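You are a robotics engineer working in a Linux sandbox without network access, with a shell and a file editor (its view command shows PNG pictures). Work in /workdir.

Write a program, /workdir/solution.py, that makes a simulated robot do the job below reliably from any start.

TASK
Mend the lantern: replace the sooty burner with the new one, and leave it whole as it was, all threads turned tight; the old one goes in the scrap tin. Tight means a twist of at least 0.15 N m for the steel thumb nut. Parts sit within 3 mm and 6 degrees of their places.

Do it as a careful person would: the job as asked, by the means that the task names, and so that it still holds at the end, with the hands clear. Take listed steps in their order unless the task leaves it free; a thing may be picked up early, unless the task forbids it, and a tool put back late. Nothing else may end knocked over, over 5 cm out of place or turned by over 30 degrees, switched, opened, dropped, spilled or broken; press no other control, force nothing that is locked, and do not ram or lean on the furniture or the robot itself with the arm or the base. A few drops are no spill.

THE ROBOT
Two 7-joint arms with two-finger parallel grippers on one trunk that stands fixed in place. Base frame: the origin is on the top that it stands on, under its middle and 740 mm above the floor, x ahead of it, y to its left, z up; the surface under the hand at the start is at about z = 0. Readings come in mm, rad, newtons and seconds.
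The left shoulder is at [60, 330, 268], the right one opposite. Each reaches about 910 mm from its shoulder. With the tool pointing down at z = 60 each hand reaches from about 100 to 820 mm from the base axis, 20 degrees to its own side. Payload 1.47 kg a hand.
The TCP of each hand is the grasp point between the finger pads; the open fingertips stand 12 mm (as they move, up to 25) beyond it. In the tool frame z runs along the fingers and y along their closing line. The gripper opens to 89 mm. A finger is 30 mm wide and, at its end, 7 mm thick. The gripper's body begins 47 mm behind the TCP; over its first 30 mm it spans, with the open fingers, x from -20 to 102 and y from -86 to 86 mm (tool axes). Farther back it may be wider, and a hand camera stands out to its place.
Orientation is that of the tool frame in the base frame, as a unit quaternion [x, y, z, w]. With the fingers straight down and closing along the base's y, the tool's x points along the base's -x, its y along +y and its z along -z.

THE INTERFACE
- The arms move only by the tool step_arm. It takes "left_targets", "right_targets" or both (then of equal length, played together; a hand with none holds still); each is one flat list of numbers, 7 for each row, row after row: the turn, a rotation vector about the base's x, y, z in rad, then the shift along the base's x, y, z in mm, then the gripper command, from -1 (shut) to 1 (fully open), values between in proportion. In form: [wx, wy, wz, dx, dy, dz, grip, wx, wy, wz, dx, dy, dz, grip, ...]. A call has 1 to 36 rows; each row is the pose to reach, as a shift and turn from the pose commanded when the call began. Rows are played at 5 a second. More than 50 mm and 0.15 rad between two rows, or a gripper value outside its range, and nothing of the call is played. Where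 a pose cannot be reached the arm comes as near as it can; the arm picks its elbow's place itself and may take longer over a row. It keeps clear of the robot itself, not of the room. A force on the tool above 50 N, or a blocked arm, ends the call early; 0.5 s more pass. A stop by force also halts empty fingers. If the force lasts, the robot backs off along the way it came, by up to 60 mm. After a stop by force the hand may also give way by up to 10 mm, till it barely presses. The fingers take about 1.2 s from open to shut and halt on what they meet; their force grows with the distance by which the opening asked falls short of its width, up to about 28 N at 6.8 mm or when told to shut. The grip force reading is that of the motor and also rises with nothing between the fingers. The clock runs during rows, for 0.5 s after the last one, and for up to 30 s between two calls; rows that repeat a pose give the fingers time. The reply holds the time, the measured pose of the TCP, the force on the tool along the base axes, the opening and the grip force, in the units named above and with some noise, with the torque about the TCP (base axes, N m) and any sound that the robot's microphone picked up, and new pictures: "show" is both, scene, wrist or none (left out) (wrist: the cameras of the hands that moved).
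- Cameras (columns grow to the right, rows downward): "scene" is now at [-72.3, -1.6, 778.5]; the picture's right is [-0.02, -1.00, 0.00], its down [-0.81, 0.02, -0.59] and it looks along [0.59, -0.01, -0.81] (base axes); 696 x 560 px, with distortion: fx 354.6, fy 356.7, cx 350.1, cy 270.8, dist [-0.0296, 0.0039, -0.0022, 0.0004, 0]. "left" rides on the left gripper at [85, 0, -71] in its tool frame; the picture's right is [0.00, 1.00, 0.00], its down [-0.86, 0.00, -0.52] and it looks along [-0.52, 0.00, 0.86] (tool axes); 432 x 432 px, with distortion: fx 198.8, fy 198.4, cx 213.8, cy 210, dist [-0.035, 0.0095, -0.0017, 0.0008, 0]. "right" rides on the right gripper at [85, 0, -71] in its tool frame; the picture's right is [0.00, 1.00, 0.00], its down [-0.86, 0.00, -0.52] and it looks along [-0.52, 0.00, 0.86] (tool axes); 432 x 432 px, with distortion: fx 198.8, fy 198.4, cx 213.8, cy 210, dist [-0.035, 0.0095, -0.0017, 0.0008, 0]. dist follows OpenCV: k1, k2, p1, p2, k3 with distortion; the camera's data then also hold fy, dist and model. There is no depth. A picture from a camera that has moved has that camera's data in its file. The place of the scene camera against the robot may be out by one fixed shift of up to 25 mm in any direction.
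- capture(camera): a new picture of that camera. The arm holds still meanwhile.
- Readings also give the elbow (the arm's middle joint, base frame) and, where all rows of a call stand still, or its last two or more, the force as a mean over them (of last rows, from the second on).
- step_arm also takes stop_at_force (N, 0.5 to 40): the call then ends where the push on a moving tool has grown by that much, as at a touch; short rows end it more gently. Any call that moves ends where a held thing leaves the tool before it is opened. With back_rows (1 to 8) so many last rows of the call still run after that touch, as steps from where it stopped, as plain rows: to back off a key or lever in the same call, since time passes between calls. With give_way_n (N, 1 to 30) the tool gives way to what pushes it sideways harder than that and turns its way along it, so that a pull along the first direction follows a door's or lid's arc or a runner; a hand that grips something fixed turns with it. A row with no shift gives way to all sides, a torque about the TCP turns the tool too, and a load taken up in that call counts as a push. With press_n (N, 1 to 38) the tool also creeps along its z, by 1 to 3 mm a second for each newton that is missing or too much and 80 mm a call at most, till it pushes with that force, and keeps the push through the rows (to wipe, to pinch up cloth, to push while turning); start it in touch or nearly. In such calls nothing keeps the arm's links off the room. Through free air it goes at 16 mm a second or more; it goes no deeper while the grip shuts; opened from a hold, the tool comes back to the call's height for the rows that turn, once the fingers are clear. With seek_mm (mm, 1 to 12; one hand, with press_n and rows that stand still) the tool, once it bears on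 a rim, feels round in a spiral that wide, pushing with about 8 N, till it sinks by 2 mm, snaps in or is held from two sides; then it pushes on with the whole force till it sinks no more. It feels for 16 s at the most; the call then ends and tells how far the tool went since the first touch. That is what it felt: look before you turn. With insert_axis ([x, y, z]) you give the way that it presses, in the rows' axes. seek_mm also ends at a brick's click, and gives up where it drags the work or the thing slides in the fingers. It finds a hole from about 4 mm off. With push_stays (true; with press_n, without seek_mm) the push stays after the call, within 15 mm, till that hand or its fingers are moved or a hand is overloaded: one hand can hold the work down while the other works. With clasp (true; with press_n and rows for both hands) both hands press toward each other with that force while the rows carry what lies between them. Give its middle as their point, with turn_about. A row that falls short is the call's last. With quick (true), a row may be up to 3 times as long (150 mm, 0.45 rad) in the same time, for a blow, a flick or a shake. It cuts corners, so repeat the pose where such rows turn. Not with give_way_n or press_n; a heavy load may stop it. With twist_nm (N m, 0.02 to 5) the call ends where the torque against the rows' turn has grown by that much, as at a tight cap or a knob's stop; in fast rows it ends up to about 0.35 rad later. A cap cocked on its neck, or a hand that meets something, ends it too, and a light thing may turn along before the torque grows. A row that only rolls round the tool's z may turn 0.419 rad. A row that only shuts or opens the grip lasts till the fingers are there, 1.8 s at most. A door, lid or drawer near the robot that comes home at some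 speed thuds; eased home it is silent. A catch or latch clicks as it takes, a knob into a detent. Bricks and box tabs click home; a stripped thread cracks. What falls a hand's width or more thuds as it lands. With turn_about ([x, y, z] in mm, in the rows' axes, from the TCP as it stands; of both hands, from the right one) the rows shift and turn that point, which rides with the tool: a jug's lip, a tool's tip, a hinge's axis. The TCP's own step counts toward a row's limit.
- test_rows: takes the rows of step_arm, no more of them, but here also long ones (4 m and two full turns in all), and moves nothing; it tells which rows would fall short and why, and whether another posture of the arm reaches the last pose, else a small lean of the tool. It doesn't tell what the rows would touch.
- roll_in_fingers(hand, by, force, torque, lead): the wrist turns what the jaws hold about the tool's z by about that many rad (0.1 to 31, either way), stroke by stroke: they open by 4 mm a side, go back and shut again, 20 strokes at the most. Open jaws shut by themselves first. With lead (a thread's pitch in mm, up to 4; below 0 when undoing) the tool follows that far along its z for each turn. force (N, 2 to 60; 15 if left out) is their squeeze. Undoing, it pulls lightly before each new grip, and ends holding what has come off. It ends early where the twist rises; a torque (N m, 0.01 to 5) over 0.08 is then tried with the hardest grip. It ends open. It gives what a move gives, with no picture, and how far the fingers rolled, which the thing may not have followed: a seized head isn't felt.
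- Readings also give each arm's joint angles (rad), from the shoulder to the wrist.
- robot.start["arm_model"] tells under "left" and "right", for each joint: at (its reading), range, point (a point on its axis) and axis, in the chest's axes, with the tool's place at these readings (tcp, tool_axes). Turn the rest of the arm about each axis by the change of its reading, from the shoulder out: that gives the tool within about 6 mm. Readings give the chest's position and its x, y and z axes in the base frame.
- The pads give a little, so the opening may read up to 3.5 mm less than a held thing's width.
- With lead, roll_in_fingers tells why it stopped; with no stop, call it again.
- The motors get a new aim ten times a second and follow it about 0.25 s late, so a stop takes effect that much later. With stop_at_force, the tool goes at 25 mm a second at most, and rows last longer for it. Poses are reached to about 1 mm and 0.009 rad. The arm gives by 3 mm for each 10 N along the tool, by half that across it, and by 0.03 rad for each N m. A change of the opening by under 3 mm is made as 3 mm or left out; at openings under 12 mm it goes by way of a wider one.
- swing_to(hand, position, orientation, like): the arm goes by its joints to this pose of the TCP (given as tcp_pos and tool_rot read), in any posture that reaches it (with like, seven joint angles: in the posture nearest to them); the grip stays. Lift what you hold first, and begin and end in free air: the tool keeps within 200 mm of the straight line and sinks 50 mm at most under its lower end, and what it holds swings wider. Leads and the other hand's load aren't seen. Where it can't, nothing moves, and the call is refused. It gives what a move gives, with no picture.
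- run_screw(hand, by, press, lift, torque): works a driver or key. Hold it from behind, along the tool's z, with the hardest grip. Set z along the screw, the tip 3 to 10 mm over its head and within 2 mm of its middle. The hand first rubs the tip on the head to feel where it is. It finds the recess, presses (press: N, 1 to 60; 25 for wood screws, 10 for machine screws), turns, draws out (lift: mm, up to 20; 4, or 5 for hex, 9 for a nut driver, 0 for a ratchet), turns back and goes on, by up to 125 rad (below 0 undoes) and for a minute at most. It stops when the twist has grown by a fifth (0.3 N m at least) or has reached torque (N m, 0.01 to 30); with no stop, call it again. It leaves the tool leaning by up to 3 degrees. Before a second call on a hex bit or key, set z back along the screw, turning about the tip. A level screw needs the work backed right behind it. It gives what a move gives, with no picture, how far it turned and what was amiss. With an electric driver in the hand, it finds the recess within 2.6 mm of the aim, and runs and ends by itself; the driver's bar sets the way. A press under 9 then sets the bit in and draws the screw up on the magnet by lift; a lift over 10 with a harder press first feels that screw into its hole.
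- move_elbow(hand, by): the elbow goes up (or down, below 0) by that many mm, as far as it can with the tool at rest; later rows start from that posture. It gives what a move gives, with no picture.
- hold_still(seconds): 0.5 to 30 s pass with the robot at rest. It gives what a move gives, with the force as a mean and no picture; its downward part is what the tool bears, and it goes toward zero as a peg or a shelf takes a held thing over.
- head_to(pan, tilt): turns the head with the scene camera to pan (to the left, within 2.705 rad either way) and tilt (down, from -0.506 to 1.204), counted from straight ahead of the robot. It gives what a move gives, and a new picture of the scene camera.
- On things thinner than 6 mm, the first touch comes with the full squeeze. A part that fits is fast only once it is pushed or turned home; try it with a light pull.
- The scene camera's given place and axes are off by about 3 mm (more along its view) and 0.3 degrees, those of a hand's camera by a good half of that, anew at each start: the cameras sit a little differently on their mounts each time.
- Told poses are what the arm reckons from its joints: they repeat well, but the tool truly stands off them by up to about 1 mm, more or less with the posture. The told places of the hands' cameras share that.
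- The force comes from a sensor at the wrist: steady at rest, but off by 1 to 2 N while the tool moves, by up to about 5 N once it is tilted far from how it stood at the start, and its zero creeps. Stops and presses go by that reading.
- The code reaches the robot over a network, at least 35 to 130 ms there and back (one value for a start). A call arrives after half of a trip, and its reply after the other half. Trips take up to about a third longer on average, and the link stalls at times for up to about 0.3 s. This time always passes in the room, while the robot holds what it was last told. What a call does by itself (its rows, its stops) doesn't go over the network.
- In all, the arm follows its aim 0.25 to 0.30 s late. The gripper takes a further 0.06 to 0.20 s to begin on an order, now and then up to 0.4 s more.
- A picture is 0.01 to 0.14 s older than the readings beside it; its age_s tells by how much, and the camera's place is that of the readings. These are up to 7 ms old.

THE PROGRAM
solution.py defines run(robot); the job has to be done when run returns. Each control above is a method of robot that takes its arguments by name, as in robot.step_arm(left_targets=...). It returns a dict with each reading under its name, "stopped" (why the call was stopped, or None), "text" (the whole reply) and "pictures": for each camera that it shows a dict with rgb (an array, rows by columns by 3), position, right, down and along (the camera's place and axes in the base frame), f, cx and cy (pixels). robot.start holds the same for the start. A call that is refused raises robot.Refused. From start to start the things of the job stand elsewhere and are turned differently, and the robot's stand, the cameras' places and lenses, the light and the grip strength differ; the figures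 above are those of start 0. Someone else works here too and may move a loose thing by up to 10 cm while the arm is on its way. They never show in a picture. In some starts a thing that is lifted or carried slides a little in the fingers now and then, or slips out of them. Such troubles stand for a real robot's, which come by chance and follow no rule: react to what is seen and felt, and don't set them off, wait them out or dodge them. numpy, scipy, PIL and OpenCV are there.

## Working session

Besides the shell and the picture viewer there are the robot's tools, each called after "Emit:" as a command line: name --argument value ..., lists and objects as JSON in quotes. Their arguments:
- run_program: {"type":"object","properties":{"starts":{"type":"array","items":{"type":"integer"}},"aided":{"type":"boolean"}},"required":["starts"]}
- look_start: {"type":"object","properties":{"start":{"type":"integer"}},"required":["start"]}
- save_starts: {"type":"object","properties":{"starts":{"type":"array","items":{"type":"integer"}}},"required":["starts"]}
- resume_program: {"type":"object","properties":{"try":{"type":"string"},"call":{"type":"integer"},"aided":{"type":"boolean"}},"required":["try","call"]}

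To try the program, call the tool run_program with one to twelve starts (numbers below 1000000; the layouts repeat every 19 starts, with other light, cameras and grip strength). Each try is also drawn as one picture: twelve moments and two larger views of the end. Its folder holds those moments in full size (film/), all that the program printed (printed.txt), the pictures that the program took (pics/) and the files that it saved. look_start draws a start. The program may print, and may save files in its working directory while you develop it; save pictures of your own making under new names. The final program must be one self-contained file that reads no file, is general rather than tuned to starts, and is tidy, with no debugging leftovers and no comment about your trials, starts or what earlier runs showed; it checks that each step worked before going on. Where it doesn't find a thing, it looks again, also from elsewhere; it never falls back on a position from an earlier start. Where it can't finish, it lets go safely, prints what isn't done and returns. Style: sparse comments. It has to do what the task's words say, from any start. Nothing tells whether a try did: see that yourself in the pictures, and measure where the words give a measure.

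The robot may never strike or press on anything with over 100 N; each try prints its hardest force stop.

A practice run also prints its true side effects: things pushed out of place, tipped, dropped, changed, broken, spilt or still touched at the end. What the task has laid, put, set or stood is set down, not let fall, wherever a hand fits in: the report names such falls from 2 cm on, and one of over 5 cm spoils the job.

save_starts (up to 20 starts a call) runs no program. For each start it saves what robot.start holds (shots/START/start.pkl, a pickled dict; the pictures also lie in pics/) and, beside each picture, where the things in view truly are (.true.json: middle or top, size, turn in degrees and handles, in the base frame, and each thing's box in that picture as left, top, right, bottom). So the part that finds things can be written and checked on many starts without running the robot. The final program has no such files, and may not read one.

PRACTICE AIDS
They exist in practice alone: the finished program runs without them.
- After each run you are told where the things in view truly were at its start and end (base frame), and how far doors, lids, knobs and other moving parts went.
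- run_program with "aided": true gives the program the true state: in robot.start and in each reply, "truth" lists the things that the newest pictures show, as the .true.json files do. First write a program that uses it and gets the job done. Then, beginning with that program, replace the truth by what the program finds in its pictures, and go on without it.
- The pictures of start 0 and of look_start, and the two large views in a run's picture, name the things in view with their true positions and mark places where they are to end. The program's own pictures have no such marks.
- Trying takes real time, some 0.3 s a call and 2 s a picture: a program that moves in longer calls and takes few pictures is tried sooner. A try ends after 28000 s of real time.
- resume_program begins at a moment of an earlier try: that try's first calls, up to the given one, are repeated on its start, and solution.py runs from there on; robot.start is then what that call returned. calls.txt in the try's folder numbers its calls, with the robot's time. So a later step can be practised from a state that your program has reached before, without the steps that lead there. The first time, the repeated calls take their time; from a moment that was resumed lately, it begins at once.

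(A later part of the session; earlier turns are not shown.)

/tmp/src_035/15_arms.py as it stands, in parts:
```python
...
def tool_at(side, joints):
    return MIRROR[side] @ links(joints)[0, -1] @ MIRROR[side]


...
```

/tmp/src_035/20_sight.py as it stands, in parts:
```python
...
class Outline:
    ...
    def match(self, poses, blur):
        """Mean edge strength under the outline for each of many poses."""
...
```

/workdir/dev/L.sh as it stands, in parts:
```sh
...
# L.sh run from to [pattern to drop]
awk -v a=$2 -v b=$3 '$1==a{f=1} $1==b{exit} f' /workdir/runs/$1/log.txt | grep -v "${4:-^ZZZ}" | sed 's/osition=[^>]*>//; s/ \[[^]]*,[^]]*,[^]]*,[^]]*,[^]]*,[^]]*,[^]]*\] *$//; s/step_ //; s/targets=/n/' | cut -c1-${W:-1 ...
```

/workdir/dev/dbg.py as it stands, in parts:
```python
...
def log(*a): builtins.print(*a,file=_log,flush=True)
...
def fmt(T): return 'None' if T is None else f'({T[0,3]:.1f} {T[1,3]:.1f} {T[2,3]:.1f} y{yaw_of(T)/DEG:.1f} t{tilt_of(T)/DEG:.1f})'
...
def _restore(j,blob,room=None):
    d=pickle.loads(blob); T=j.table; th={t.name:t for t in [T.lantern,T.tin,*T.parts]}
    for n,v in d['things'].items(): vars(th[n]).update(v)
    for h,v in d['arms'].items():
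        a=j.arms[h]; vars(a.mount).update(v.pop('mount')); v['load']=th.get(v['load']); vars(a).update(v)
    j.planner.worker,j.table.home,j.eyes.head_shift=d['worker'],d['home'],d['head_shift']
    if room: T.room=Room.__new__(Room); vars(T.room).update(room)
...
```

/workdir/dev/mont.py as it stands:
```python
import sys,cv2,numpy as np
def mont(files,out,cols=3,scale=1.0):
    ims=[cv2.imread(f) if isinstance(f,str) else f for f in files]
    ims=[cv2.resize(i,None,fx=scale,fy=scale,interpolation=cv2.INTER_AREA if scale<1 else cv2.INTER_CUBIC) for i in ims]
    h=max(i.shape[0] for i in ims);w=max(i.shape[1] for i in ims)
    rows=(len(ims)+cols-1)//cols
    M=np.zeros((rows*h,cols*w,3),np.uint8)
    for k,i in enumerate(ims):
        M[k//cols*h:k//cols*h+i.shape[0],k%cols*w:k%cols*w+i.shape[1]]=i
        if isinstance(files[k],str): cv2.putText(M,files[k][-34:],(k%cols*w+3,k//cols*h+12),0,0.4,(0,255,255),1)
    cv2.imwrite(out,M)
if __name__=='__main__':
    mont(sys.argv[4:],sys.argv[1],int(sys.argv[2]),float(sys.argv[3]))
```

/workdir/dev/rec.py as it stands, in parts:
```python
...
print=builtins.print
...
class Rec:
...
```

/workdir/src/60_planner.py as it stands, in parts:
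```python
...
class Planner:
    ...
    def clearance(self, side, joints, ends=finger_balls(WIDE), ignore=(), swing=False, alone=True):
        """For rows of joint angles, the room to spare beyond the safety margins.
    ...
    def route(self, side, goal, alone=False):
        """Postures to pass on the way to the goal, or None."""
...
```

```bash
cd /workdir/dev && cat > y5.py <<'EOF'
exec(open('/workdir/dev/rec.py').read())
R=Rec('036_start235'); _restore(R.job,R.d['states'][466][1],R.d['room']); J=R.job; P=J.planner; T=R.T
for t in T.things: print(t.name,fmt(t.place),t.seated,t.lost)
a=J.arms['left']; print(a.joints,a.width,J.arms['right'].joints)
goal=np.array([1.13, 0.09, 0.0, 2.42, 0.0, 0.63, -0.85])
line=np.linspace(a.joints,goal,15)
for q,c,c2 in zip(line,P.clearance('left',line,a.ends,[None],True,False),P.clearance('left',line,a.ends,[None],True,True)): print(fmt(tool_at('left',q)),round(c,1),round(c2,1))
print(P.route('left',goal))
EOF
python y5.py
```

```text
lantern (366.4 -160.7 0.0 y-157.5 t0.0) False False
scrap tin (401.1 14.1 0.0 y12.2 t0.0) False False
first thumb nut (240.3 -48.8 -0.0 y-158.3 t0.0) False False
second thumb nut (209.0 -178.2 -0.0 y-0.0 t0.0) False False
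hood (366.2 -161.0 144.0 y-156.9 t0.0) True False
globe (366.0 -160.5 50.0 y-157.5 t0.0) True False
sooty burner (366.4 -160.7 36.0 y-157.5 t0.0) True False
new burner (561.8 138.4 0.0 y83.9 t0.0) False False
[ 0.88  0.4   0.09  1.4   0.09  1.37 -1.79] 19.9 [-0.69 -0.94  0.46  2.18  0.38  1.83 -0.56]
(375.1 -159.2 267.9 y-156.5 t172.5) -23.5 24.6
(367.2 -157.7 253.4 y-153.2 t173.2) -16.6 9.6
(358.9 -155.1 238.8 y-149.9 t173.8) -8.8 -6.8
(350.3 -151.6 224.3 y-146.7 t174.5) -19.0 -19.0
(341.4 -147.0 209.8 y-143.5 t175.2) -20.7 -20.7
(332.2 -141.4 195.5 y-140.3 t175.8) -19.1 -19.1
(322.8 -134.8 181.3 y-137.2 t176.4) -16.7 -16.7
(313.1 -127.3 167.3 y-134.2 t177.0) -17.7 -17.7
(303.1 -118.8 153.5 y-131.1 t177.5) -18.1 -18.1
(293.0 -109.4 140.0 y-128.1 t178.0) -12.0 -12.0
(282.6 -99.2 126.8 y-125.1 t178.5) 1.4 1.4
(272.0 -88.0 113.9 y-122.2 t179.0) 17.4 17.4
(261.2 -76.1 101.4 y-119.2 t179.4) 35.7 35.7
(250.2 -63.3 89.2 y-116.3 t179.7) 35.4 35.4
(239.1 -49.7 77.5 y-113.4 t179.9) 24.8 24.8
[array([ 1.13,  0.09,  0.  ,  2.42,  0.  ,  0.63, -0.85])]
```

```bash
cd /workdir && awk '$1==479{f=1} $1==492{exit} f' runs/036_start230/log.txt | sed 's/step_ //; s/targets=/n/; s/osition=[^>]*>//' | cut -c1-200; awk '$1==475{f=1} $1==476{exit} f' runs/036_start230/log.txt | cut -c200-600; cat > dev/y6.py <<'EOF'
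import re,glob,numpy as np
rows=[]
for f in sorted(glob.glob('/workdir/runs/03[2-9]_*/log.txt')):
    last={}; t0=0
    for l in open(f):
        m=re.match(r'(\d+) ([\d.]+) swing (.) like=(\[.*?\]).* w [\d.]+ (\[.*?\])(.*)',l)
        if m:
            like,got=np.array(eval(m[4])),np.array(eval(m[5])); rows.append((abs(like-got).max(),f.split('/')[-2],m[1],like.tolist(),(got-like).round(2).tolist(),m[6][:30]))
rows.sort(reverse=True); print(len(rows),np.percentile([r[0] for r in rows],[50,90,99]))
for r in rows[:14]: print(*r[1:])
EOF
python dev/y6.py; grep -h ">>" runs/03[2-6]*/log.txt | sed 's/[0-9.]\+/N/g' | sort | uniq -c | sort -rn | head -8 | cut -c1-250; grep -c REFUSED runs/03[4-6]*/log.txt | grep -v ":0"
```

```text
479 885.7 swing l like=[0.04, 0.55, -0.02, 1.43, 0.02, 0.96, -0.02]  [725.7, 311.4, 195.9] y-1.7 F [-0.6, -0.2, -0.9] T 0.02 w 22.1 [0.03, 0.552, -0.005, 1.433, 0.012, 0.96, -0.01] 
480 889.5 swing l like=[-0.02, 0.71, 0.0, 2.37, -0.02, -0.98, 0.0]  [642.1, 334.2, 62.0] y-0.4 F [-1.2, -0.4, -1.2] T 0.05 w 22.1 [-0.028, 0.712, 0.016, 2.367, -0.012, -0.988, -0.012] 
481 890.3 l n1 -> [642.1, 334.3, 61.8] y-0.4 F [-1.0, -0.4, -1.5] T 0.06 w 22.1  
482 capture {'camera': 'left'}
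  GRIP first thumb nut (659.1 334.3 42.4 y89.9 t0.1) q0.82[-0.8, -0.4, 0.0] q0.83[-0.1, -0.4, -0.8] err(-0.9 -0.7 -0.6 y0) truetilt 0
483 892.2 l n6 t_force=4 -> [642.6, 335.0, 33.1] y-0.4 F [-1.4, -0.3, -1.0] T 0.05 w 22.1  
484 894.4 l n11 t_force=2 -> [643.0, 334.9, 25.8] y-0.2 F [-1.4, -0.2, -0.6] T 0.04 w 22.1  stopped in row 8 (left hand): the force on the tool changed by as much as was asked; the c
485 895.6 l n1 -> [643.0, 334.9, 25.7] y-0.2 F [-1.4, -0.5, -0.7] T 0.07 w 34.4  
486 896.9 l n3 -> [625.5, 334.8, 35.3] y-0.2 F [-1.2, -0.4, -0.9] T 0.06 w 34.4  
487 898.1 l n3 -> [601.4, 334.9, 49.2] y-0.2 F [-1.2, -0.4, -1.0] T 0.05 w 34.4  
488 900.5 swing l like=[-0.02, 0.54, 0.01, 1.94, -0.01, 0.14, -0.01]  [718.0, 337.7, 94.4] y-0.3 F [-1.0, 0.0, -0.9] T 0.0 w 34.4 [-0.014, 0.543, 0.002, 1.939, -0.005, 0.129, -0.01] 
489 902.9 swing l like=[-0.01, 0.36, 0.0, 1.39, 0.0, 1.39, -0.01]  [640.4, 334.9, 290.7] y-0.1 F [-0.1, 0.1, -0.5] T 0.01 w 34.4 [-0.012, 0.361, 0.005, 1.393, -0.002, 1.384, -0.009] 
490 903.7 l n1 -> [640.6, 334.8, 290.5] y-0.1 F [-0.1, 0.1, -0.5] T 0.01 w 34.4  
491 905.4 l n1 -> [640.6, 334.8, 290.4] y-0.1 F [0.0, 0.0, -0.4] T 0.01 w 88.8  
0.354, 0.211] stopped (left hand): the force on the tool passed its limit at 60 N (the readings are from
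5663 [0.023   0.085   0.23414]
034_start239 691 [-2.43, -1.65, 0.0, 2.29, 0.0, 1.8, 2.28] [2.06, 0.66, 0.08, -0.3, 0.04, 0.74, -1.72]  stopped (left hand): the arm 
036_start200 648 [-0.53, 0.64, 0.0, 2.22, -1.2, -1.11, -0.23] [0.48, -0.2, 0.05, -0.23, 0.82, 1.85, -0.76]  stopped (left hand): the held
036_start200 446 [0.72, 0.45, 0.0, 2.61, 0.68, -1.14, 0.09] [-0.18, -0.39, -0.01, -0.11, -0.67, 1.72, 1.61]  stopped (right hand): the hel
033_start243 806 [0.67, -0.08, 0.04, 2.27, 0.03, 0.95, 0.35] [0.52, -0.31, 0.01, 0.52, 0.01, -0.21, 1.66]  stopped (right hand): the hel
034_start239 698 [-1.67, -1.49, 0.13, 1.97, 0.13, 2.16, 2.64] [1.37, 0.57, -0.1, -0.06, -0.15, 0.21, -1.6]  stopped (left hand): the arm 
034_start239 695 [-1.67, -1.49, 0.13, 1.97, 0.13, 2.16, 2.63] [1.36, 0.56, -0.1, -0.06, -0.14, 0.21, -1.56]  stopped (left hand): the arm 
034_start239 693 [-1.67, -1.49, 0.13, 1.97, 0.13, 2.16, 2.63] [1.36, 0.57, -0.1, -0.06, -0.14, 0.21, -1.55]  stopped (left hand): the arm 
036_start230 475 [-0.02, 0.71, 0.0, 1.87, -0.02, -0.98, 0.0] [0.06, 0.13, -0.19, -0.3, 0.11, 1.33, 0.21]  stopped (left hand): the forc
036_start200 609 [0.91, 0.48, 0.03, 1.47, 0.54, 0.15, 0.57] [0.09, 0.11, 0.03, -0.62, -0.26, 1.2, 0.52]  stopped (right hand): the hel
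035_start391 20 [0.92, -1.44, 0.45, 2.18, 0.36, 1.82, -0.55] [0.97, 0.43, -0.09, 0.02, -0.53, -0.1, 0.79]  
033_start239 397 [1.06, 0.01, 0.09, 1.85, 0.0, 1.28, -1.47] [-0.72, 0.01, 0.72, -0.0, -0.01, 0.01, 0.01]  
033_start235 1074 [-0.09, 0.02, 0.45, 1.85, -0.01, 1.28, 2.45] [0.7, -0.0, -0.71, -0.01, 0.01, 0.01, -0.01]  
036_start191 512 [-0.63, -0.0, 0.45, 2.26, 0.0, 0.89, -0.18] [0.69, -0.0, -0.69, -0.0, 0.0, -0.0, -0.01]  
036_start191 509 [-0.62, -0.01, 0.45, 1.87, 0.0, 1.28, -0.17] [0.69, 0.0, -0.69, -0.0, 0.0, -0.0, -0.0]  
     21    >> heard: thud
      5    >> the left forearm leant on something, up to N N
      1    >> the left wrist leant on something, up to N N
      1    >> heard: thud, thud
runs/034_start195/log.txt:8
runs/034_start228/log.txt:39
runs/034_start243/log.txt:1
runs/036_start191/log.txt:24
runs/036_start200/log.txt:2
runs/036_start228/log.txt:4
runs/036_start231/log.txt:4
runs/036_start235/log.txt:1
runs/036_start243/log.txt:1
runs/036_start246/log.txt:4
```

```bash
cd /workdir && ls src dev && wc -l src/* && cat src/60_planner.py
```

```text
dev:
L.sh
a.png
b.png
ba.py
ba2.py
base.py
cal.pkl
dbg.py
e1.py
e10.py
e11.py
e12.py
e13.py
e14.py
e15.py
e16.py
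e17.py
e18.py
e19.py
e2.py
e20.py
e21.py
e22.py
e24.py
e25.py
e26.py
e27.py
e28.py
e29.py
e3.py
e30.py
e31.py
e32.py
e33.py
e34.py
e4.py
e5.py
e6.py
e7.py
e8.py
e9.py
ed.py
fake.py
falls.py
k0.py
k1.py
lib.py
mk.py
mont.py
p0.py
p1.py
p2.py
p3.py
q0.py
q1.py
q2.py
q3.py
r1.py
r2.py
r3.py
r4.py
r5.py
r6.py
r7.py
rec.py
s1.py
s2.py
s3.py
s4.py
s5.py
sh.py
t0.py
t1.py
t2.py
t3.py
t4.py
u1.py
u2.py
u3.py
u4.py
u5.py
u6.py
u7.py
v1.py
v2.py
v3.py
v4.py
v5.py
v6.py
v7.py
v8.py
vis.py
w1.py
w2.py
w3.py
w4.py
w5.py
w6.py
w7.py
w8.py
w9.py
x1.py
x2.py
x3.py
x4.py
x5.py
x6.py
x7.py
x8.py
x9.py
y1.py
y2.py
y3.py
y4.py
y5.py
y6.py

src:
10_shapes.py
15_arms.py
20_sight.py
30_room.py
40_things.py
50_hands.py
55_eyes.py
60_planner.py
70_handling.py
80_job.py
   195 src/10_shapes.py
   118 src/15_arms.py
   238 src/20_sight.py
   117 src/30_room.py
   152 src/40_things.py
   105 src/50_hands.py
   187 src/55_eyes.py
   385 src/60_planner.py
   393 src/70_handling.py
   189 src/80_job.py
  2079 total


# ---------------------------------------------------------------- planning

STROKE = 90 * DEG
SWIVELS = (0.0, 0.45, -0.45)
LIFT = 36                   # of a part over the table


@dataclass
class Way:
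    """How a hand gets at a thing: it is empty at poses[0], holds it at poses[1], and is clear with it at poses[-1]."""
    side: str
    poses: np.ndarray
    joints: np.ndarray
    cost: float
    hold: Hold = None


class Planner:
    def __init__(self, arms, table):
        self.arms, self.table, self.worker = arms, table, None
        self.dead_ends = []         # (side, tool pose) to which no route was found
        self.trail = []             # (arm, joints) from which each swing began
        self.taken = []             # points on the table at which a part could not be set down
        self.whim, self.dice = 0.0, np.random.default_rng(0)        # a random cost that varies plans after failures
        self.bumps = {side: np.zeros((0, 7)) for side in HANDS}     # postures in which an arm was stopped

    def clearance(self, side, joints, ends=finger_balls(WIDE), ignore=(), swing=False, alone=True):
        """For rows of joint angles, the room to spare beyond the safety margins.

        swing: for a swing from where the arm is, not for slow work. alone: the other arm is taken to make way.
        """
        own = body(side, joints, ends)
        link = np.append(BALL_LINK, np.full(len(ends), 8))
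        moving, is_end, is_arm = own[:, link > 1], link[link > 1] == 8, link[link > 1] < 7
        centres, radii = moving[..., :3], moving[..., 3]
        things = [thing.balls_at(thing.place) for thing in self.table.things
                  if thing not in ignore and not (thing.lost and thing.place[2, 3] > 5)]
        other = body(OTHER[side], self.arms[OTHER[side]].joints)[0, :sum(BALL_LINK < 2) if alone else None]
        room, wall_margin = self.table.room, max(40 - 3 * len(self.dead_ends), 25)
        if swing:
            wall_margin = min(wall_margin, room.from_walls(self.arms[side].balls[sum(BALL_LINK < 2):]).min() - 10)
        over = np.maximum(centres[..., 2] - Room.CLUTTER_HEIGHT, 0)
        may_graze = is_end & (not swing)
        spare = np.min([apart(moving, other) - (20 if alone else 32),
                        apart(moving, TRUNK) - 8,
                        apart(moving, np.vstack([NO_BALLS, *things])) - np.where(may_graze, -3, 5),
                        room.from_walls(moving) - wall_margin,
                        np.hypot(on_grid(room.free, centres), over) - radii - np.where(may_graze, -15, 12),
                        np.where(is_end, 1e3, 4 * (centres[..., 2] - radii - np.where(is_arm, 20, 3)))], 0)
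        hand, root = own[:, link > 4, None], own[:, None, link < 3]
        folded = norm(hand[..., :3] - root[..., :3]) - hand[..., 3] - root[..., 3] - 12
        bumped = 300 * cdist(np.atleast_2d(joints)[:, :4], self.bumps[side][:, :4]).min(1, initial=9) - 90
        return np.min([spare.min(1), folded.min((1, 2)), bumped], 0)

    def risk(self, side, joints):
        """For rows of joint angles, a cost for coming near a wall with the upper part of the arm."""
        own = body(side, joints)
        near = (70 - self.table.room.from_walls(own)) * (own[..., 2] > Room.CLUTTER_HEIGHT)
        return (near.max(1).clip(0) / 15) ** 2

    def follow(self, side, paths, opening=WIDE, ignore=(), loads=None):
        """The best Way along each path of tool poses, or None; `loads` must be clear at the paths' ends."""
        paths = np.array(paths)
        best = [None] * len(paths)
        cramp = max(200 - self.table.room.from_walls(np.array([*FOOT[side], 0, 0])), 0)
        for swivel in SWIVELS if len(paths) else ():
            joints, valid = postures(side, paths, swivel)
            joints = joints.reshape(len(paths), -1, 7)
            usable = np.flatnonzero(valid.reshape(len(paths), -1).all(1) & (np.ptp(joints, axis=1).max(1) < 2.6))
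            if not len(usable):
                continue
            rows = joints[usable].reshape(-1, 7)
            spares = self.clearance(side, rows, finger_balls(opening), ignore).reshape(len(usable), -1).min(1)
            for k, spare, risk in zip(usable, spares, self.risk(side, rows).reshape(len(usable), -1).max(1)):
                slack = np.minimum(joints[k] - LOWEST, HIGHEST - joints[k]).min()
                crowding = max(260 - norm(paths[k, -1, :2, 3] - FOOT[OTHER[side]]), 0)
                cost = (max(40 - spare, 0) + 25 * risk + 60 * max(0.35 - slack, 0) + 0.3 * crowding + cramp
                        + 30 * abs(swivel) + 2 * abs(joints[k, 0, 6]) + self.whim * self.dice.random())
                cost += 150 * sum(side == tried and min(gap(T, end) for T in paths[k]) < 40
                                  for tried, end in self.dead_ends)
                if spare < 0 or best[k] and best[k].cost < cost:
                    continue
                if loads is None or self.clearance(side, joints[k, -1], *loads[k])[0] > 0:
                    best[k] = Way(side, paths[k], joints[k], cost)
        return best

    def ways(self, side, thing, place, seated, hold):
        """For each grip that has one, the best Way to take the thing from that place or put it there."""
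        base, paths, owners = self.table.lantern.place, [], []
        in_tin = int(gap(self.table.tin.place, place) < 50)
        for k, grip in enumerate(hold.grips):
            tool = place @ grip
            height, angle = tool[2, 3] - base[2, 3], wrap(2 * (yaw_of(tool) - yaw_of(base))) / 2
            if not seated:
                options = [[backed(tool, 48), tool, raised(tool, lift / 2), raised(tool, lift)]
                           for lift in (LIFT, LIFT + 32)[in_tin:]]
            elif thing.shape is NUT:
                high = raised(tool, 256 - height)
                options = [[spun(high, -STROKE / 2), tool, spun(tool, -STROKE), high]]
                options *= int(abs(angle - STROKE / 2) < 0.1)
            elif not thing.yaws[0] * DEG <= abs(angle) + 1e-6 <= thing.yaws[1] * DEG:
                options = []
            elif thing.shape is GLOBE:
                lifted = raised(tool, 46)
                options = [[raised(tool, 56), tool, lifted, out]
                           for out in (pose(95 * base[:3, 1]) @ lifted, pose(-95 * base[:3, 1]) @ lifted,
                                       raised(tool, 140))]
            else:
                high = raised(tool, grip[2, 3] + 196 - height)
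                options = [[high, tool, between(tool, high, 0.5), high]]
            paths += options
            owners += [k] * len(options)
        ignore = [thing, *self.table.assembly] if seated else [thing]
        ignore += [self.table.tin] * in_tin
        loads = [(thing.balls_at(inverse(hold.grips[k])), set(ignore) - {self.table.lantern}) for k in owners]
        found = {}
        for k, way in zip(owners, self.follow(side, paths, hold.opening, ignore, loads)):
            if way:
                way.cost += 0.4 * (way.poses[-1] - way.poses[1])[2, 3]
                way.hold = replace(hold, grips=[hold.grips[k]])
                found[k] = way if k not in found or way.cost < found[k].cost else found[k]
        return found

    def picks(self, thing):
        return [way for side in HANDS for way in self.ways(side, thing, thing.place, thing.seated, thing.hold).values()]

    def effort(self, way):
        return 3 * abs(way.joints[0] - self.arms[way.side].joints).max() + 60 * (way.side != self.worker)

    @staticmethod
    def carrying(start, put):
        return 4 * abs(put.joints[-1] - start).sum() + 250 * past_trunk(put.side, start, put.joints[-1])[0]

    def transfer(self, thing, start, seated, goals, into_seat):
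        """The best (pick, put, goal) for moving a thing from start to one of the goals, earlier ones preferred."""
        picks = {side: self.ways(side, thing, start, seated, thing.hold) for side in HANDS}
        plans = []
        for rank, goal in enumerate(goals):
            if any(rank > found + 5 and cost < 220 or rank > found + 30 for found, cost, _ in plans):
                break
            for side, options in picks.items():
                takes = list(options.values())
                hold = replace(thing.hold, grips=[take.hold.grips[0] for take in takes])
                for k, put in self.ways(side, thing, goal, into_seat, hold).items():
                    swing = abs(put.joints[-1] - takes[k].joints[-1]).max()
                    plans.append((rank, takes[k].cost + put.cost + self.effort(takes[k]) + 4 * swing + 3 * rank,
                                  (takes[k], put, goal)))
        return min(plans, key=lambda plan: plan[1])[2] if plans else None

    def unloading(self, arm, spots):
        """The best (put, spot) for what the arm holds, or None."""
        hold = replace(arm.hold, grips=[arm.grip])
        plans = [(put.cost + self.carrying(arm.joints, put) + 3 * rank, (put, spot)) for rank, spot in enumerate(spots)
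                 for put in self.ways(arm.side, arm.load, spot, False, hold).values()]
        return min(plans, key=lambda plan: plan[0])[1] if plans else None

    def stopover(self, thing, spots, goals, into_seat):
        """The best transfer to one of the spots, there to change the grip or the hand on the way to a goal."""
        options = []
        for spot in spots:
            first = len(options) < 8 and self.transfer(thing, thing.place, thing.seated, [spot], False)
            second = first and self.transfer(thing, spot, False, goals, into_seat)
            if second:
                options.append((sum(way.cost for way in first[:2] + second[:2]), first))
        return min(options, key=lambda option: option[0])[1] if options else None

    def turnings(self, thing, place):
        """Triples of a pick by the waist, a lean for putting down and the tilt taken away by it, the best first."""
        tilt, options = tilt_of(place), []
        for side in HANDS:
            for pick, lean in product(self.ways(side, thing, place, False, thing.waist_hold(place)).values(), LEANS):
                gain = tilt - tilt_of(downward(0, 0, 0, 0, lean) @ inverse(pick.hold.grips[0]))
                askew = np.arcsin(abs(pick.hold.grips[0][2, 1]).clip(0, 1))
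                if abs(gain) < DEG or askew < 0.2 and gain > (75 if thing.round else 85) * DEG:
                    strain = abs(lean) / 2 + np.sin(2 * askew) / 2 - tilt_of(pick.poses[1]) - 3 * gain
                    options.append((strain / DEG + 0.5 * (pick.cost + self.effort(pick)), (pick, lean, gain)))
        return [option for _, option in sorted(options, key=lambda option: option[0])]

    def rescue(self, thing):
        """The best (pick, put, goal) that turns a thing toward upright, or else brings it to where that can be done."""
        lantern = self.table.lantern
        for pick, lean, gain in self.turnings(thing, thing.place):
            grip, plans = pick.hold.grips[0], []
            corners = [(x, 0, fingertip(pick.hold.width)) for x in (-15, 15)]
            points = self.spots(thing, (thing.place + lantern.place)[:3, 3] / 2, [pick.side], 150)
            for point, yaw in product(points[norm(points - thing.place[:2, 3]) > 50][:28:4], np.arange(8) * np.pi / 4):
                goal = downward(0, 0, 0, yaw, lean) @ inverse(grip)
                goal = thing.grounded(pose((*(point - goal[:2, 3]), 0)) @ goal)
                goal = raised(goal, max(-apply(goal @ grip, corners)[:, 2].min(), 0))
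                plans += [(put.cost + self.carrying(pick.joints[-1], put), put, goal)
                          for put in self.ways(pick.side, thing, goal, False, pick.hold).values()]
            for _, put, goal in sorted(plans, key=lambda plan: plan[0]):
                if gain > DEG or not thing.toppled or any(later > DEG for *_, later in self.turnings(thing, goal)[:1]):
                    return pick, put, goal
        return None

    def sweep(self, thing):
        """The best Way for the shut fingers to push a thing that no grip gets at into the open, or None."""
        bulk, paths, gains = thing.balls_at(thing.place), [], []
        for out, length in product(np.c_[circle(24), np.zeros(24)], (50, 100, 150)):
            room = np.minimum(*self.room_at(bulk[0, :2] + np.linspace(0, length, 12)[:, None] * out[:2], thing))
            behind = ((bulk[:, :3] - bulk[0, :3]) @ out - bulk[:, 3]).min()
            if room.min() < min(room[0] - 3, thing.radius + 8):
                continue
            for (turn, half), lean in product(((90, 8), (-90, 8), (0, 15), (180, 15)), (-0.5, 0, 0.5)):
                start = low_tool(bulk[0, :3] + (behind - half - 3) * out, np.arctan2(out[1], out[0]) + turn * DEG,
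                                 lean, SHUT)[0]
                end = pose((length + 6) * out) @ start
                if start[:3, 2] @ out > -0.1:
                    paths.append([backed(start, 48), start, between(start, end, 0.5), end, backed(end, 48)])
                    gains.append(room[-1] - 0.3 * length - 2 * half)
        ways = [(0.3 * (way.cost + self.effort(way)) - gain, replace(way, hold=Hold([], SHUT, SHUT)))
                for side in HANDS for gain, way in zip(gains, self.follow(side, paths, SHUT, [thing])) if way]
        return min(ways, key=lambda option: option[0])[1] if ways else None

    def room_at(self, points, thing):
        """How far points on the table are from all that stands on it but the thing, and from its edge."""
        spare = np.minimum(on_grid(self.table.room.free, points), norm(points) - 110)
        for point, radius in [*product(FOOT.values(), [110]), *product(self.taken, [40])]:
            spare = np.minimum(spare, norm(points - point) - radius)
        for other in self.table.things:
            if other is not thing and not other.seated:
                bulk = other.balls_at(other.place)
                spare = np.minimum(spare, (cdist(points, bulk[:, :2]) - bulk[:, 3]).min(1))
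        return spare, on_grid(self.table.room.margin, points)

    def spots(self, thing, near, sides=HANDS, elbow_room=85, shared=False):
        """Free points on the table for a thing, the handiest first. Shared ones are in reach of both hands."""
        points = GRID[::7, ::7].reshape(-1, 2)
        spare, edge = np.array(self.room_at(points, thing)) - (norm(thing.bulk[:, :2]) + thing.bulk[:, 3]).max()
        strains = np.array([np.maximum(abs(norm(points - FOOT[side]) - 460) - 160, 0) for side in sides])
        strain = strains.max(0) if shared else strains.min(0)
        cost = (norm(points - near[:2]) + 4 * np.maximum(elbow_room - spare, 0) + 2 * np.maximum(170 - edge, 0)
                + 3 * strain)
        free = (spare > 25) & (edge > 50) & (strain < 90)
        return points[free][np.argsort(cost[free])]

    def route(self, side, goal, alone=False):
        """Postures to pass on the way to the goal, or None."""
        arm = self.arms[side]
        start, others = arm.joints, (arm.ends, [arm.load], True, alone)
        both = np.array([start, goal])
        needed = min(self.clearance(side, both, *others).min() - 2, 8)
        floor = min(np.subtract(*body(side, both, arm.ends)[:, sum(BALL_LINK < 7):, 2:].T).min() - 12, 45)
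        weights = np.array([1, 1.5, 0.5, 1.5, 0.3, 0.3, 0.3])

        def toll(a, b):
            """The cost of a swing for each unit of its length; 0 where it is not clear."""
            line = np.linspace(a, b, 3 + int((abs(b - a) * (25, 25, 15, 20, 10, 10, 5)).max()))
            hand = body(side, line, arm.ends)[:, sum(BALL_LINK < 7):]
            clear = (hand[..., 2] - hand[..., 3]).min() > floor and self.clearance(side, line, *others).min() > needed
            return 1 + self.risk(side, line).mean() if clear else 0

        if 0 < toll(start, goal) < 1.3:
            return [goal]
        nodes = self.waypoints(side, start, goal)
        nodes = np.vstack([both, nodes[self.clearance(side, nodes, *others) > needed]])
        lengths, risks = cdist(nodes * weights, nodes * weights) + 0.15, self.risk(side, nodes)
        costs, checked = lengths * (1 + (risks + risks[:, None]) / 2), set()
        doubts = list(product((0, 1), range(len(nodes))))
        for _ in range(600):
            for a, b in doubts:
                costs[a, b] = costs[b, a] = lengths[a, b] * toll(nodes[a], nodes[b])
                checked |= {(a, b), (b, a)}
            onward, chain = dijkstra(costs, indices=1, return_predecessors=True)[1], [0]
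            while onward[chain[-1]] >= 0:
                chain.append(onward[chain[-1]])
            doubts = [pair for pair in zip(chain, chain[1:]) if pair not in checked]
            if not doubts:
                return list(nodes[chain[1:]]) or None
        return None

    def swept(self, side, goal):
        """Balls that fill the way which the arm would take to the goal if it were alone."""
        stops = [self.arms[side].joints, *(self.route(side, goal, alone=True) or [goal])]
        return body(side, np.vstack([np.linspace(a, b, 6) for a, b in zip(stops, stops[1:])])).reshape(-1, 4)

    def waypoints(self, side, start, goal):
        """Postures of the way that the arm came, and around the straight way: nearer, farther and higher."""
        tools = [tool_at(side, joints) for joints in np.linspace(start, goal, 5)]
        low = max(tools[0][2, 3], tools[-1][2, 3])
        nodes = [joints for arm, joints in self.trail if arm.side == side][-10:]
        nodes += [joints - (0, shoulder, 0, elbow, 0, 0, 0) for joints in (start, goal)
                  for shoulder, elbow in ((0.2, 0), (0.5, 0), (0.3, 0.4), (0, 0.5)) if joints[3] - elbow > LOWEST[3]]
        for tool, joints in product(tools, (start, goal)):
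            out = tool[:2, 3] - FOOT[side]
            lattice = [downward(*(FOOT[side] + out * reach / norm(out)), height, np.arctan2(out[1], out[0]))
                       for reach in (norm(out), 190, 240, 400, 560) for height in (low, low + 50, low + 130, 400, 480)]
            options, valid = postures(side, lattice, joints[2])
            options[:, 6] = joints[6]
            nodes.append(options[valid])
        return np.vstack(nodes)

    def rests(self, side, busy):
        """Postures in which the arm is clear of the room and of the busy balls, the best first."""
        tools = [downward(*(FOOT[side] + reach * out), 390, np.arctan2(out[1], out[0]))
                 for reach in (240, 320, 440) for out in circle(24)]
        joints = np.vstack([rows[valid] for rows, valid in (postures(side, tools, swivel) for swivel in SWIVELS)])
        room = apart(body(side, joints)[:, sum(BALL_LINK < 2):], busy).min(1)
        spare, here = self.clearance(side, joints, swing=True, alone=False), self.arms[side].joints
        risks = self.risk(side, np.linspace(here, joints, 8).reshape(-1, 7)).reshape(8, -1)
        score = (np.minimum(room, 150) + 3 * np.minimum(room, 40) + 3 * np.minimum(spare, 25)
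                 - 30 * (joints[:, 0] + joints[:, 2] + 0.4) ** 2 - 60 * abs(joints[:, 2])
                 - 250 * past_trunk(side, here, joints) - 40 * (abs(joints - here).max(1) > 0.1)
                 - 60 * risks[-1] - 20 * risks.max(0))
        usable = (spare > 0) & (room > 10)
        return joints[usable][np.argsort(-score[usable])]

    def viewpoints(self, point, height):
        """Ways to poses from which a hand's camera sees the point, the handiest first."""
        ways = []
        for side, back in product(HANDS, (20, 100)):
            tools = [[downward(*(point[:2] - back * out), height, np.arctan2(out[1], out[0]))] for out in circle(12)]
            ways += [(way.cost + self.effort(way) + back / 5, way) for way in self.follow(side, tools) if way]
        return [way for _, way in sorted(ways, key=lambda option: option[0])]

    def awkwardness(self, place):
        """How hard it is for the better arm to get at all parts of a lantern that stands there, and that arm."""
        here, costs = self.table.lantern.place, []
        self.table.set_lantern(place)
        for side in HANDS:
            worst = 0.0
            for part in self.table.seated:
                if worst < np.inf:
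                    ways = self.ways(side, part, part.place, True, part.hold).values()
                    worst = max(worst, min([way.cost - 0.4 * (way.poses[-1] - way.poses[1])[2, 3] for way in ways],
                                           default=np.inf))
            costs.append((worst, side))
        self.table.set_lantern(here)
        return min(costs)

    def course(self, goal):
        """Places for the lantern to pass on its way to the goal, round the loose things or else over them."""
        start, whole = self.table.lantern.place, self.table.assembly
        low = np.vstack([thing.balls_at(thing.place) for thing in self.table.things if thing not in whole])
        across, options = np.cross(UP, (goal - start)[:3, 3]), []
        for bow in np.arange(-0.6, 0.61, 0.05):
            places = [pose(bow * np.sin(np.pi * share) * across) @ between(start, goal, share)
                      for share in np.linspace(0, 1, 5)]
            line = np.vstack([np.linspace(a[:2, 3], b[:2, 3], 6) for a, b in zip(places, places[1:])])
            fixed = np.min([on_grid(self.table.room.free, line), on_grid(self.table.room.margin, line),
                            norm(line) - 60, norm(line - (45, 0)) - 30, norm(line - (-80, 0)) - 30,
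                            *[norm(line - foot) - 65 for foot in FOOT.values()]], 0)
            loose = (cdist(line, low[:, :2]) - low[:, 3]).min(1)
            if fixed.min() > min(fixed[[0, -1]].min() - 2, 85) and loose[-1] > 72:
                lift = 14 if loose.min() > min(loose[[0, -1]].min() - 2, 82) else 58
                options.append((lift + 10 * abs(bow) - min(loose.min(), fixed.min(), 130) / 10,
                                [raised(place, lift) for place in places]))
        return min(options, key=lambda option: option[0])[1] if options else None

    def haul(self, goal):
        """The best Way to carry the whole lantern to the goal, or None."""
        start, hold, course = self.table.lantern.place, self.table.lantern.hold, self.course(goal)
        paths = [[backed(start @ grip, 62), *[T @ grip for T in (start, *course, goal)], backed(goal @ grip, 62)]
                 for grip in hold.grips if course]
        ways = [way for side in HANDS for way in self.follow(side, paths, hold.opening, self.table.assembly) if way]
        for way in ways:
            way.cost += 3 * (way.poses[2] - way.poses[1])[2, 3] + 0.6 * (np.pi - tilt_of(way.poses[1])) / DEG
            way.hold = hold
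        return min(ways, key=lambda way: way.cost + self.effort(way), default=None)

    def tightness(self, points):
        """A cost for too little room around the lantern to pick up a part that falls there."""
        room = self.table.room
        posts = np.min([norm(points - post) for post in (*FOOT.values(), (0, 0))], 0)
        return 0.4 * sum(np.maximum(wish - has, 0) for wish, has in (
            (290, on_grid(room.free, points)), (300, on_grid(room.margin, points)), (300, posts)))

    def workplace(self):
        """Where the lantern is best worked on, if not where it stands."""
        lantern, here = self.table.lantern, self.table.lantern.place
        best, best_cost = None, self.awkwardness(here)[0] + self.tightness(here[None, :2, 3])[0] - 20
        points = self.spots(lantern, here[:3, 3])
        floors = self.tightness(points) + 0.03 * norm(points - here[:2, 3])
        for k in np.argsort(floors)[:60]:
            if floors[k] > best_cost:
                break
            goal = standing(*points[k], here[2, 3], yaw_of(here))
            cost = floors[k] + self.awkwardness(goal)[0]
            way = cost < best_cost and self.haul(goal)
            if way and cost + 0.3 * way.cost < best_cost:
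                best, best_cost = goal, cost + 0.3 * way.cost
        return best
```

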